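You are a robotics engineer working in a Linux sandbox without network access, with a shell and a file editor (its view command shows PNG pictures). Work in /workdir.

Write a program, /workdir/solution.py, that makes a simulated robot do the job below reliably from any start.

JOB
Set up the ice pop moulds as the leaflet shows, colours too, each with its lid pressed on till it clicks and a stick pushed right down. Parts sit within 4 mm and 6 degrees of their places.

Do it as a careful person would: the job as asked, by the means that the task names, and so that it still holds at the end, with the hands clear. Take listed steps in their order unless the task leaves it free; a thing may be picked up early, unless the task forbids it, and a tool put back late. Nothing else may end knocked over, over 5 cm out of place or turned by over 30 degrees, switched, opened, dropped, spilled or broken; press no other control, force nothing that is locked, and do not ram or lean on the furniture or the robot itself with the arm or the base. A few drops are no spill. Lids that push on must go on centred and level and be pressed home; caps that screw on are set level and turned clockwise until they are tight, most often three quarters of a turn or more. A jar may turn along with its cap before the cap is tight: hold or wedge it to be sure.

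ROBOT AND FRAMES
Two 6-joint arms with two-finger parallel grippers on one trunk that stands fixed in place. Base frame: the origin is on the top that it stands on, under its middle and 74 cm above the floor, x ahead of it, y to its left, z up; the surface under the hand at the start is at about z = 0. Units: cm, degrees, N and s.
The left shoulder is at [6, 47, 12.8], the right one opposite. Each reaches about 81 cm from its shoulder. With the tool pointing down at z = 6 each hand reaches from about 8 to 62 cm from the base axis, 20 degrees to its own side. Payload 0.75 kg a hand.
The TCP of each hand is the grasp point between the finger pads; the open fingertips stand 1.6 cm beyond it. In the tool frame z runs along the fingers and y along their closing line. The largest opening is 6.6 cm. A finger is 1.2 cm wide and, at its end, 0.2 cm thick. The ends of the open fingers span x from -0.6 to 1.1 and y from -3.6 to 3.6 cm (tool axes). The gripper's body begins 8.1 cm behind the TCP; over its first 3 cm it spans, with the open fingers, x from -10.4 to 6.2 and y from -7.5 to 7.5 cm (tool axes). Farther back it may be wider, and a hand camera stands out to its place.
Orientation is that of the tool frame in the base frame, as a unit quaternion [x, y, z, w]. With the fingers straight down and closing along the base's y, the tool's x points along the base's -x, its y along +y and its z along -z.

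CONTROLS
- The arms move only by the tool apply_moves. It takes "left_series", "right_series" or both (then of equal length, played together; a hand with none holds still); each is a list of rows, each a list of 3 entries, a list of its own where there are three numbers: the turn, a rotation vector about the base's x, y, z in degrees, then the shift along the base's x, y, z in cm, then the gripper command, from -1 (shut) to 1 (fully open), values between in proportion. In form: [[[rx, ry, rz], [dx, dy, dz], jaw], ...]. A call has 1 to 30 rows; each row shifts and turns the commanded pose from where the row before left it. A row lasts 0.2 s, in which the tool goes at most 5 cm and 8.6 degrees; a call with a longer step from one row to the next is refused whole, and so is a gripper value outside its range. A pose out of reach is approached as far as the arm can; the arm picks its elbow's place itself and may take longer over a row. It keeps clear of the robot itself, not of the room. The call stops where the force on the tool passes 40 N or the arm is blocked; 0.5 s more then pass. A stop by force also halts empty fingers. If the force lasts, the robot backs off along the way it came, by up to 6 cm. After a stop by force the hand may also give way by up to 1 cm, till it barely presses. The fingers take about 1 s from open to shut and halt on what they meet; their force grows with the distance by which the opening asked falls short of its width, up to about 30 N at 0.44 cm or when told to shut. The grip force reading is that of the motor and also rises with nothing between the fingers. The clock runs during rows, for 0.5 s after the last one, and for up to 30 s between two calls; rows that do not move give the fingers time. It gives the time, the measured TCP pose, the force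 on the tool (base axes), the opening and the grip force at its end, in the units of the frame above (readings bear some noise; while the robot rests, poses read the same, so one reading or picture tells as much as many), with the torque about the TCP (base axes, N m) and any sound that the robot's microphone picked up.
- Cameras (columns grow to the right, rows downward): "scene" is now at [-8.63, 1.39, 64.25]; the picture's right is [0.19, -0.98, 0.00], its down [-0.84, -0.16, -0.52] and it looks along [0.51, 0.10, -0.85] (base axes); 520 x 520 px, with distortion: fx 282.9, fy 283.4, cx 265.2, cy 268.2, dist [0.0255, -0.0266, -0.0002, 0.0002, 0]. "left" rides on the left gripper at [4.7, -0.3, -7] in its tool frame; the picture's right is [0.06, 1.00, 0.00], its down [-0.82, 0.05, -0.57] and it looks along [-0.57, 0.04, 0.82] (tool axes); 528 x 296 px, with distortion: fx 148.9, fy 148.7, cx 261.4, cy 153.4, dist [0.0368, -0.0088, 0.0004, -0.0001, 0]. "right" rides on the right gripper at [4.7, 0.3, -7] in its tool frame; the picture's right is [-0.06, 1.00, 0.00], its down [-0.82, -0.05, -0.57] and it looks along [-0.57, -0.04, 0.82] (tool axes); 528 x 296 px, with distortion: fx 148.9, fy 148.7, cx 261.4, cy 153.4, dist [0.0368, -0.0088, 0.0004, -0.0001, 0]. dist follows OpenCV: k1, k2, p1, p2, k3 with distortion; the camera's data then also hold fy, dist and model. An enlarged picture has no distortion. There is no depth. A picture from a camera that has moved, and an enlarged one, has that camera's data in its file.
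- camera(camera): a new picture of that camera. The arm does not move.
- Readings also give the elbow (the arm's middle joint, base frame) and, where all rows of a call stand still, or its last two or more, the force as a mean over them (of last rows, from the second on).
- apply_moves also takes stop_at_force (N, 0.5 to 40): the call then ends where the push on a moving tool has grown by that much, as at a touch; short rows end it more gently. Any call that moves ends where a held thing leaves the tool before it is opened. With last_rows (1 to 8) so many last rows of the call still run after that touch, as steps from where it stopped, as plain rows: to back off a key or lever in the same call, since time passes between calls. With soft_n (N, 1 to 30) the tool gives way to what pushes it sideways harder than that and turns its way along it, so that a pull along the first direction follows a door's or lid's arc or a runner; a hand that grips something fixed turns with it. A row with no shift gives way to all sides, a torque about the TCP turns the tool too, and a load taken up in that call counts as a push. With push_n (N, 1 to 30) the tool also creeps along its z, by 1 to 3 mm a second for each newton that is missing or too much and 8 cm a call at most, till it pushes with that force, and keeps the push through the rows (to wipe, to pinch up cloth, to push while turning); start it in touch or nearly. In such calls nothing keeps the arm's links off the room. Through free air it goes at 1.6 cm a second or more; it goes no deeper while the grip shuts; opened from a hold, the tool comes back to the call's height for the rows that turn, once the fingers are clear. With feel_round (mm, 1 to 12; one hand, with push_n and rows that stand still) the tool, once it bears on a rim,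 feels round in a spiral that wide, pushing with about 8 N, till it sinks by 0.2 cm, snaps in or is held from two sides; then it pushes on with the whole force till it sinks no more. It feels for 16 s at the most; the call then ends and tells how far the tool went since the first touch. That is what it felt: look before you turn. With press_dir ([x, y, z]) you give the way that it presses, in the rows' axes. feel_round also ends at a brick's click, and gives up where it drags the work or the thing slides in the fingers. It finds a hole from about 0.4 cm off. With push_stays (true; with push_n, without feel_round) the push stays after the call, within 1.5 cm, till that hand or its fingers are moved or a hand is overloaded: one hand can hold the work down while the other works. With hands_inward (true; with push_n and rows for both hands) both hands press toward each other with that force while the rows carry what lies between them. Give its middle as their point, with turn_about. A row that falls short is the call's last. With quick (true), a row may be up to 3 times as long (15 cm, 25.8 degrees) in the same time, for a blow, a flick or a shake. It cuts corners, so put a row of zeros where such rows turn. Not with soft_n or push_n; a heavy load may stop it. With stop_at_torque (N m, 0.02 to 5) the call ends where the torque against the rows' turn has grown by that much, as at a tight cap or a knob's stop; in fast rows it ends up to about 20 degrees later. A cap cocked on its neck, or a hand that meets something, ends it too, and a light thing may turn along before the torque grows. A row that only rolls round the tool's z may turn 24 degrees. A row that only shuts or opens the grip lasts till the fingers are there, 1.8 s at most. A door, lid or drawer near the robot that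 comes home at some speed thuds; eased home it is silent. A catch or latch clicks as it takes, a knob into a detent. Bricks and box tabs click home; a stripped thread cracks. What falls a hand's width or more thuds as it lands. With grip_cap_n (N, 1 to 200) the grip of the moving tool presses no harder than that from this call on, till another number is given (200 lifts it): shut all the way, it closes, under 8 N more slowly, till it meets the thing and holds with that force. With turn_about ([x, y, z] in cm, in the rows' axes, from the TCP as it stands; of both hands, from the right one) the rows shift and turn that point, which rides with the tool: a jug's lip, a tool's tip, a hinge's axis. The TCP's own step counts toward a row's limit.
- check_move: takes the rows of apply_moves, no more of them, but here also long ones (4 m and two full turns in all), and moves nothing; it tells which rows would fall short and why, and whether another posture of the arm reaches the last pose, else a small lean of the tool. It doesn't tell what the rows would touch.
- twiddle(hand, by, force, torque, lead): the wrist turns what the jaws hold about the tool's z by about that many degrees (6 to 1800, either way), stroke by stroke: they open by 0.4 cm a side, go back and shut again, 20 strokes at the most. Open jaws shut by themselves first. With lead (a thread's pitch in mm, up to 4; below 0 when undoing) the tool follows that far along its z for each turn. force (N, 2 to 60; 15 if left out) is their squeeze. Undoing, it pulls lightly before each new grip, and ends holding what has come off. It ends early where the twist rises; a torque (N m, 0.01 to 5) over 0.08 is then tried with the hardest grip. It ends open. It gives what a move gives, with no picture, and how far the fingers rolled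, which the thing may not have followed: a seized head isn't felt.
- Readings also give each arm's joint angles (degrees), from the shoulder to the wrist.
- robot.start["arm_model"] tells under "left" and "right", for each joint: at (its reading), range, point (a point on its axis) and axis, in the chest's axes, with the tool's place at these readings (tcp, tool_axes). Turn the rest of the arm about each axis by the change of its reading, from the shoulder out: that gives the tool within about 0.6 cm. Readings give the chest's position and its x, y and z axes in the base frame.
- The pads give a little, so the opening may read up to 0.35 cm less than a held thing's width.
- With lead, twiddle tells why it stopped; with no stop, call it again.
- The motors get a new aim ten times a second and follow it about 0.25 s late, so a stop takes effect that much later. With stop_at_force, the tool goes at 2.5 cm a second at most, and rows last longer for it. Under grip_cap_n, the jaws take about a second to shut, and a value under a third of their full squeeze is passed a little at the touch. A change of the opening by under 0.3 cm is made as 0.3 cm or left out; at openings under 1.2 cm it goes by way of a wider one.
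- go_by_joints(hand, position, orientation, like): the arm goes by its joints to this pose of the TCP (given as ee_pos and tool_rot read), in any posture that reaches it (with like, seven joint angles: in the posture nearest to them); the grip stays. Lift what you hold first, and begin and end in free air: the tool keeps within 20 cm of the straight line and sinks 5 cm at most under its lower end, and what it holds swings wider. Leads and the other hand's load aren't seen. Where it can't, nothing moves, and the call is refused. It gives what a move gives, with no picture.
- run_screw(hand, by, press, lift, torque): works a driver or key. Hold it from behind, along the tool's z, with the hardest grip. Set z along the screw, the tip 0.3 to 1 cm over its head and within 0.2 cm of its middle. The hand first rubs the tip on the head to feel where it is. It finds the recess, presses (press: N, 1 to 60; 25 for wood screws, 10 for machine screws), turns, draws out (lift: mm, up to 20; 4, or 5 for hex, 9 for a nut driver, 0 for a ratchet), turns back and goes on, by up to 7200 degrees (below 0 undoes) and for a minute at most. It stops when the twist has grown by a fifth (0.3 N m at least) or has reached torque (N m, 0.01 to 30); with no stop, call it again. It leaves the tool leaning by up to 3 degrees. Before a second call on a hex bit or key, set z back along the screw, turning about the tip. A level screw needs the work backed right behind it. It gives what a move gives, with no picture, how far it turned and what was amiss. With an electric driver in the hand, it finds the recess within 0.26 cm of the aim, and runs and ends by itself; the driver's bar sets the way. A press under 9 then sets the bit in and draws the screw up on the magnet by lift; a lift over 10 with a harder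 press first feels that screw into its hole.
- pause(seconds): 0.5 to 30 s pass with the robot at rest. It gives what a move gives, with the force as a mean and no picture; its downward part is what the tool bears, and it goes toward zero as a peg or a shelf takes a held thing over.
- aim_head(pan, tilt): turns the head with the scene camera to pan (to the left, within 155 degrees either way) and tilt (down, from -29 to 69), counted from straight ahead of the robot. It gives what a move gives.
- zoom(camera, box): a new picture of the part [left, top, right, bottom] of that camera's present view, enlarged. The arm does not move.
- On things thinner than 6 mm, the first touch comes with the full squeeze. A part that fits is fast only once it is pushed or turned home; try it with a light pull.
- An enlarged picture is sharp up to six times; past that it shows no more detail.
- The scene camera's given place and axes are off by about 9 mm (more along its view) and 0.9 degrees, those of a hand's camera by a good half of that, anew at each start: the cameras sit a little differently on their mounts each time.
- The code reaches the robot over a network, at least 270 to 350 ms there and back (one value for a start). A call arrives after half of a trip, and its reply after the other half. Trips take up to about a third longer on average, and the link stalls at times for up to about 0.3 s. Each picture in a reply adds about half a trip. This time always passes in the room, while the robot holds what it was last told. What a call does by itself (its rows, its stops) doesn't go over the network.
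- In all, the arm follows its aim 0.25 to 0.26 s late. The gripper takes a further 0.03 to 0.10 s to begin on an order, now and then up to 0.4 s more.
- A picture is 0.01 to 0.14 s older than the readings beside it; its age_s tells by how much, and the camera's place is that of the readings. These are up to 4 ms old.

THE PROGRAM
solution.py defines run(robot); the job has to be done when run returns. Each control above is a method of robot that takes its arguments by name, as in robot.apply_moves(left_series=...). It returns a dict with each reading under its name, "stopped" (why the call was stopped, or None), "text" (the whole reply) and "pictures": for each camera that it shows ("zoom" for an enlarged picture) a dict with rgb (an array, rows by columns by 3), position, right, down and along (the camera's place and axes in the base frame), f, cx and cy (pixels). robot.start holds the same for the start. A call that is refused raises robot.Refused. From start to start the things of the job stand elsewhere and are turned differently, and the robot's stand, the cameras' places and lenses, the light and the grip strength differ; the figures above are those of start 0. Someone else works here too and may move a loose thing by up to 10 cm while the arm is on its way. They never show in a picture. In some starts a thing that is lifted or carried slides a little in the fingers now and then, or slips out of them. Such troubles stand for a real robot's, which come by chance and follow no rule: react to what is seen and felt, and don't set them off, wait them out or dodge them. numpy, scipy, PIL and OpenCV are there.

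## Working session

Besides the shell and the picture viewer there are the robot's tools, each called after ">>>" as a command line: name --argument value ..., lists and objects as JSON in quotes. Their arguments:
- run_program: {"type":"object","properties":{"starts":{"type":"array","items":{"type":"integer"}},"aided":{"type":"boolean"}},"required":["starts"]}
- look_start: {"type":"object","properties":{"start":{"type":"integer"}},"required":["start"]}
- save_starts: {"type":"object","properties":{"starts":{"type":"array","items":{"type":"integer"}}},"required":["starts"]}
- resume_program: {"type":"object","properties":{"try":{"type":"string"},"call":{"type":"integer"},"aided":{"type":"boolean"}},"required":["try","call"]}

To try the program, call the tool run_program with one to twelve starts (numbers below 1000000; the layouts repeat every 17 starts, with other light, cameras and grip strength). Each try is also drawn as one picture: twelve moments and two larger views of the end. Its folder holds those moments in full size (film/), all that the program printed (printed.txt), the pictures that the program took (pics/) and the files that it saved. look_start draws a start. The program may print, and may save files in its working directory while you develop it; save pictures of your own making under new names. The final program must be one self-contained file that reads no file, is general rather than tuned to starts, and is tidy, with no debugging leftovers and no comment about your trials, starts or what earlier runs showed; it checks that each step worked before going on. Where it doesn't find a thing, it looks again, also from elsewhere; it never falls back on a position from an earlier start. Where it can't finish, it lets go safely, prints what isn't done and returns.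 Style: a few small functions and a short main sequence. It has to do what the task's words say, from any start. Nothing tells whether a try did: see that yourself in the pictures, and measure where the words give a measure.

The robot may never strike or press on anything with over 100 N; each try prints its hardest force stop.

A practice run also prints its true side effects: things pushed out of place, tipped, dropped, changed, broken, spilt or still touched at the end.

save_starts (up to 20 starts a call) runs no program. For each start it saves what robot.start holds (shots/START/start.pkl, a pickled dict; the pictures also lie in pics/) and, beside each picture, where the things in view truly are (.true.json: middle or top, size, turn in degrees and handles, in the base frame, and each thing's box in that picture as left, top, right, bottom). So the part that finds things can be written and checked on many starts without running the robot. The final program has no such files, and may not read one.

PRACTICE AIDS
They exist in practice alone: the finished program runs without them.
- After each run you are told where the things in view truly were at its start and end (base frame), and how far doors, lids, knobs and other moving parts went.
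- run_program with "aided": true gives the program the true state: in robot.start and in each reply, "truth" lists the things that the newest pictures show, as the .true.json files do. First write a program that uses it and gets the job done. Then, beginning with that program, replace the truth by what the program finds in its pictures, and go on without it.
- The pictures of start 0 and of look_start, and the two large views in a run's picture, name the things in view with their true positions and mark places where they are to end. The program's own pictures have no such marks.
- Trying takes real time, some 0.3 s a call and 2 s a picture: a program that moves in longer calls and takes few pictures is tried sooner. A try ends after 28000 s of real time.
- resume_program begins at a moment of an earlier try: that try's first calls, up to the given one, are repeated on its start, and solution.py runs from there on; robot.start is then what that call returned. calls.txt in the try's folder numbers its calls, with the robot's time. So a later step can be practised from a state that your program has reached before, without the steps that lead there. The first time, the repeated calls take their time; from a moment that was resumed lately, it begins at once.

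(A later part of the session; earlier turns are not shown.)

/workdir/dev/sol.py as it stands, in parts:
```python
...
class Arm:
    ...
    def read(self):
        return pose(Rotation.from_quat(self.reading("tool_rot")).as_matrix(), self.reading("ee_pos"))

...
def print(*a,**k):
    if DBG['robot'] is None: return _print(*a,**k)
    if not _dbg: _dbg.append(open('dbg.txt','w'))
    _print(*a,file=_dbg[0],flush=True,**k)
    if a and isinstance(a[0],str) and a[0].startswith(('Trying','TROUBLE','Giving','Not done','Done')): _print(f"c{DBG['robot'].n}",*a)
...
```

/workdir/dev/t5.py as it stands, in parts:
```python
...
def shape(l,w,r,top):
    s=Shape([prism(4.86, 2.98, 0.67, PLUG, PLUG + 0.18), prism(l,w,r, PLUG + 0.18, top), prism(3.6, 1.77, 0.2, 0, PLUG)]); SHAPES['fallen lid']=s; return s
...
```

```bash
cd /workdir; md5sum solution.py runs/039_start601/solution.py; ls runs/039_start601 runs/039_start601/film; ls runs/039_start601/pics | tail -14; cat runs/039_start601/printed.txt; tail -5 runs/039_start601/calls.txt | cut -c1-200
python3 - <<'EOF'
import cv2,glob,numpy as np
ims=[]
for r in sorted(glob.glob('/workdir/runs/039_start*')):
    f=sorted(glob.glob(r+'/pics/*scene*.png'),key=lambda p:int(p.split('/')[-1].split('_')[0]))[-1]
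    im=cv2.imread(f)[110:400,120:410]; im=cv2.resize(im,(435,435),interpolation=cv2.INTER_CUBIC); cv2.putText(im,r[-3:],(4,20),0,.7,(0,255,255),2); ims.append(im)
cv2.imwrite('/workdir/dev/a.png',np.vstack([np.hstack(ims[i:i+4]) for i in (0,4,8)]))
EOF
```

```text
a2f6c0b09057dbf4a817a8bb540f527b  solution.py
a2f6c0b09057dbf4a817a8bb540f527b  runs/039_start601/solution.py
runs/039_start601:
calls.txt
film
film.png
pics
printed.txt
solution.py

runs/039_start601/film:
00_0s.png
01_49s.png
02_118s.png
03_175s.png
04_289s.png
05_444s.png
06_686s.png
07_835s.png
08_1030s.png
09_1284s.png
10_1647s.png
11_1926s.png
970_zoom.json
970_zoom.png
971_zoom.json
971_zoom.png
983_zoom.json
983_zoom.png
984_zoom.json
984_zoom.png
986_zoom.json
986_zoom.png
987_zoom.json
987_zoom.png
999_zoom.json
999_zoom.png
Trying again: the white lid does not go into its place.
Trying again: the wood stick does not go into its place.
Done: six moulds stand in the holder with lids and sticks.
1068 1923.7 s zoom
1069 1924.2 s zoom
1070 1924.7 s zoom
1071 1925.2 s zoom
1072 1925.7 s zoom
```

View /workdir/dev/a.png

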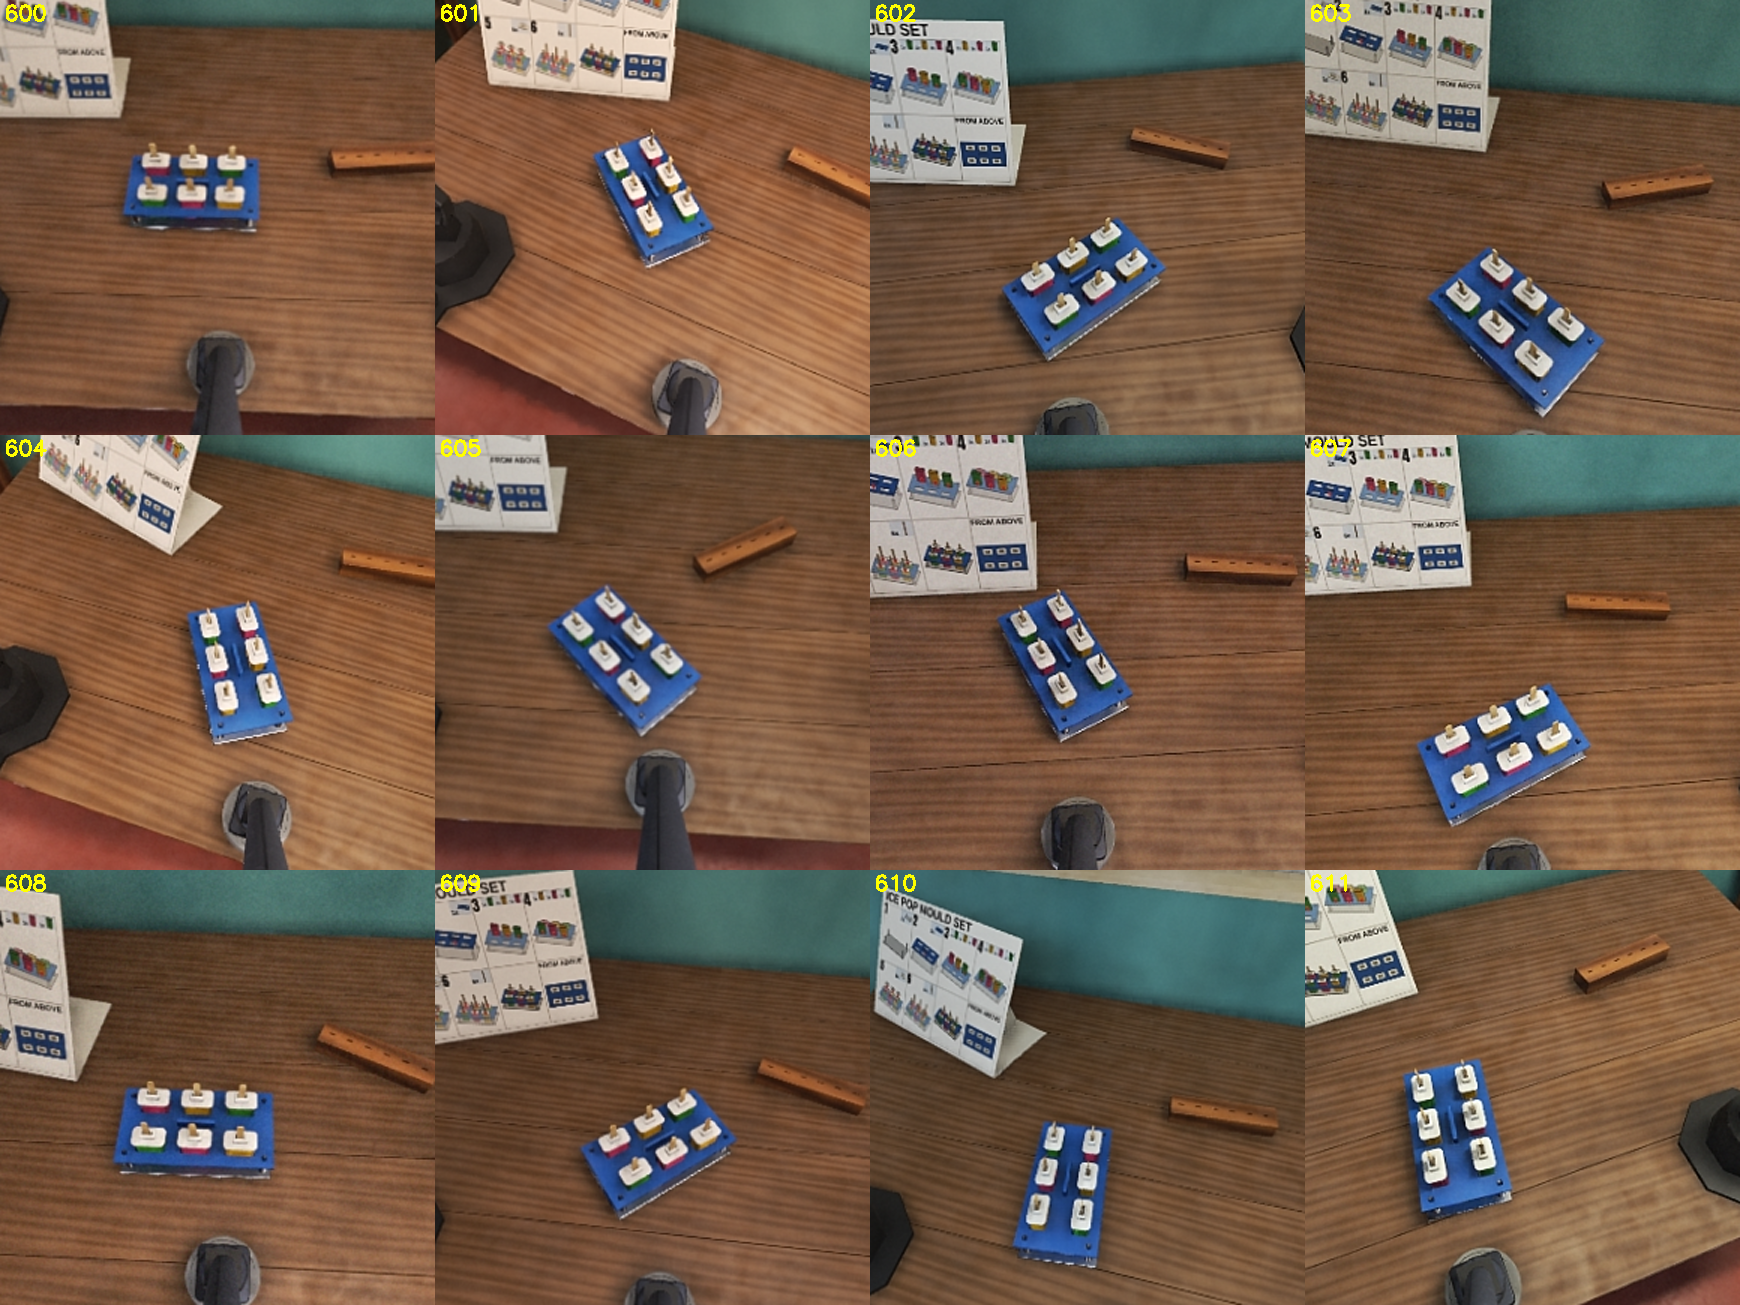

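```bash
cd /workdir; python3 - <<'EOF'
import glob
r='/workdir/runs/039_start601'
L=[l.split() for l in open(r+'/calls.txt')]
print(open(r+'/calls.txt').read()[:300])
s=''
for l in L[440:]:
    if len(l)<4: continue
    k={'apply_moves':'m','zoom':'z','camera':'C','aim_head':'H'}.get(l[3].rstrip(':,'),'?')
    s+= (f'\n{l[0]}:' if int(l[0])%50==0 else '')+k
print(s)
print([p.split('/')[-1] for p in sorted(glob.glob(r+'/pics/*scene*.png'),key=lambda p:int(p.split('/')[-1].split('_')[0]))])
EOF
```

```text
1 6.3 s apply_moves
2 13.1 s apply_moves
3 18.4 s apply_moves
4 18.7 s camera
5 19.1 s zoom
6 19.9 s zoom
7 20.7 s zoom
8 21.5 s zoom
9 22.1 s zoom
10 22.8 s zoom
11 23.4 s zoom
12 24.1 s zoom
13 24.7 s zoom
14 25.8 s zoom
15 26.4 s zoom
16 27.1 s zoom
17 27.7 s zoom
18 28.3 s zoom
19 28.9 s zoom
20
zzzzzzzzz
450:zzzmmzmzmmmmmmzmzmmmmmmmmzmmmzmzmmmmmzmmmmmmmmzmzm
500:mmmmzmzmmmmmmmmzmmzmzmmmmmmzmzmmmmmmmmmmmzmmzmzmmm
550:mmmmzmzmmmmmmmmmzmzmzmmmmmmmmzzmzzmmmmmmmmmmmzmmmz
600:mzmmmmmmzzmzzmmmmmmmmmmmmmmzmmzmzmmmmmmmmmzzmzzmmm
650:mmmmmmmmmmmmzmmmzmzmmmmmmmmmzzmzzmmmmmmmmmmmmmmzmm
700:zmzmmmmmmmmmzzmzzmmmmmmmmmmmmmzmmmzmzmmmmmmmzzmzzm
750:mmmmmmmmmmzmmzmzmmmmmmmmzzmzzmmmmmmmzzmzzmmmmmmmmz
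800:zmzzmmmmmmmmzzmzzmmmmmmmmzzmzzmmmmmmmmzzmzzmmmmmmm
850:mmmmmmmzmmmmmmmmCzzzzzzzzmmzmzmzmzmzmmmmmmmmzmzmzm
900:mmmmmmmmzzmzzmmmmmmmmmmmzzmzzmmmmmmmmmmmzmmmzmzmmm
950:mmmmzzmzzmmmmmmmmmmmmmmzmmzmzmmmmmmmmmzzmzzmmmmmmm
1000:mzzmzzmmmmmmmmmmmmmmmzmzmzmmmmmmmmzzmzzmmmmmmmzzmz
1050:zmmmmmmmmmmmmzmCzzzzzzz
['000_scene.png', '007_scene.png', '073_scene.png', '096_scene.png', '098_scene.png', '100_scene.png', '102_scene.png', '486_scene.png', '924_scene.png', '1126_scene.png']
```

```bash
cd /workdir; python3 - <<'EOF'
import glob,cv2,numpy as np
r='/workdir/runs/039_start601'
P=sorted(((int(p.split('/')[-1].split('_')[0]),p) for p in glob.glob(r+'/pics/*.png')))
def sheet(lo,hi,name,cols=5):
    ims=[]
    for n,p in P:
        if lo<=n<=hi:
            im=cv2.imread(p); im=cv2.resize(im,None,fx=200/im.shape[0],fy=200/im.shape[0],interpolation=cv2.INTER_AREA); im=np.pad(im,((0,0),(0,358-im.shape[1]),(0,0))); cv2.putText(im,str(n),(3,16),0,.55,(0,255,255),2); ims.append(im)
    while len(ims)%cols: ims.append(0*ims[0])
    cv2.imwrite(name,np.vstack([np.hstack(ims[i:i+cols]) for i in range(0,len(ims),cols)])); print(len(ims))
sheet(385,486,'dev/a.png'); sheet(820,924,'dev/b.png',6)
EOF
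```

```text
15
30
```

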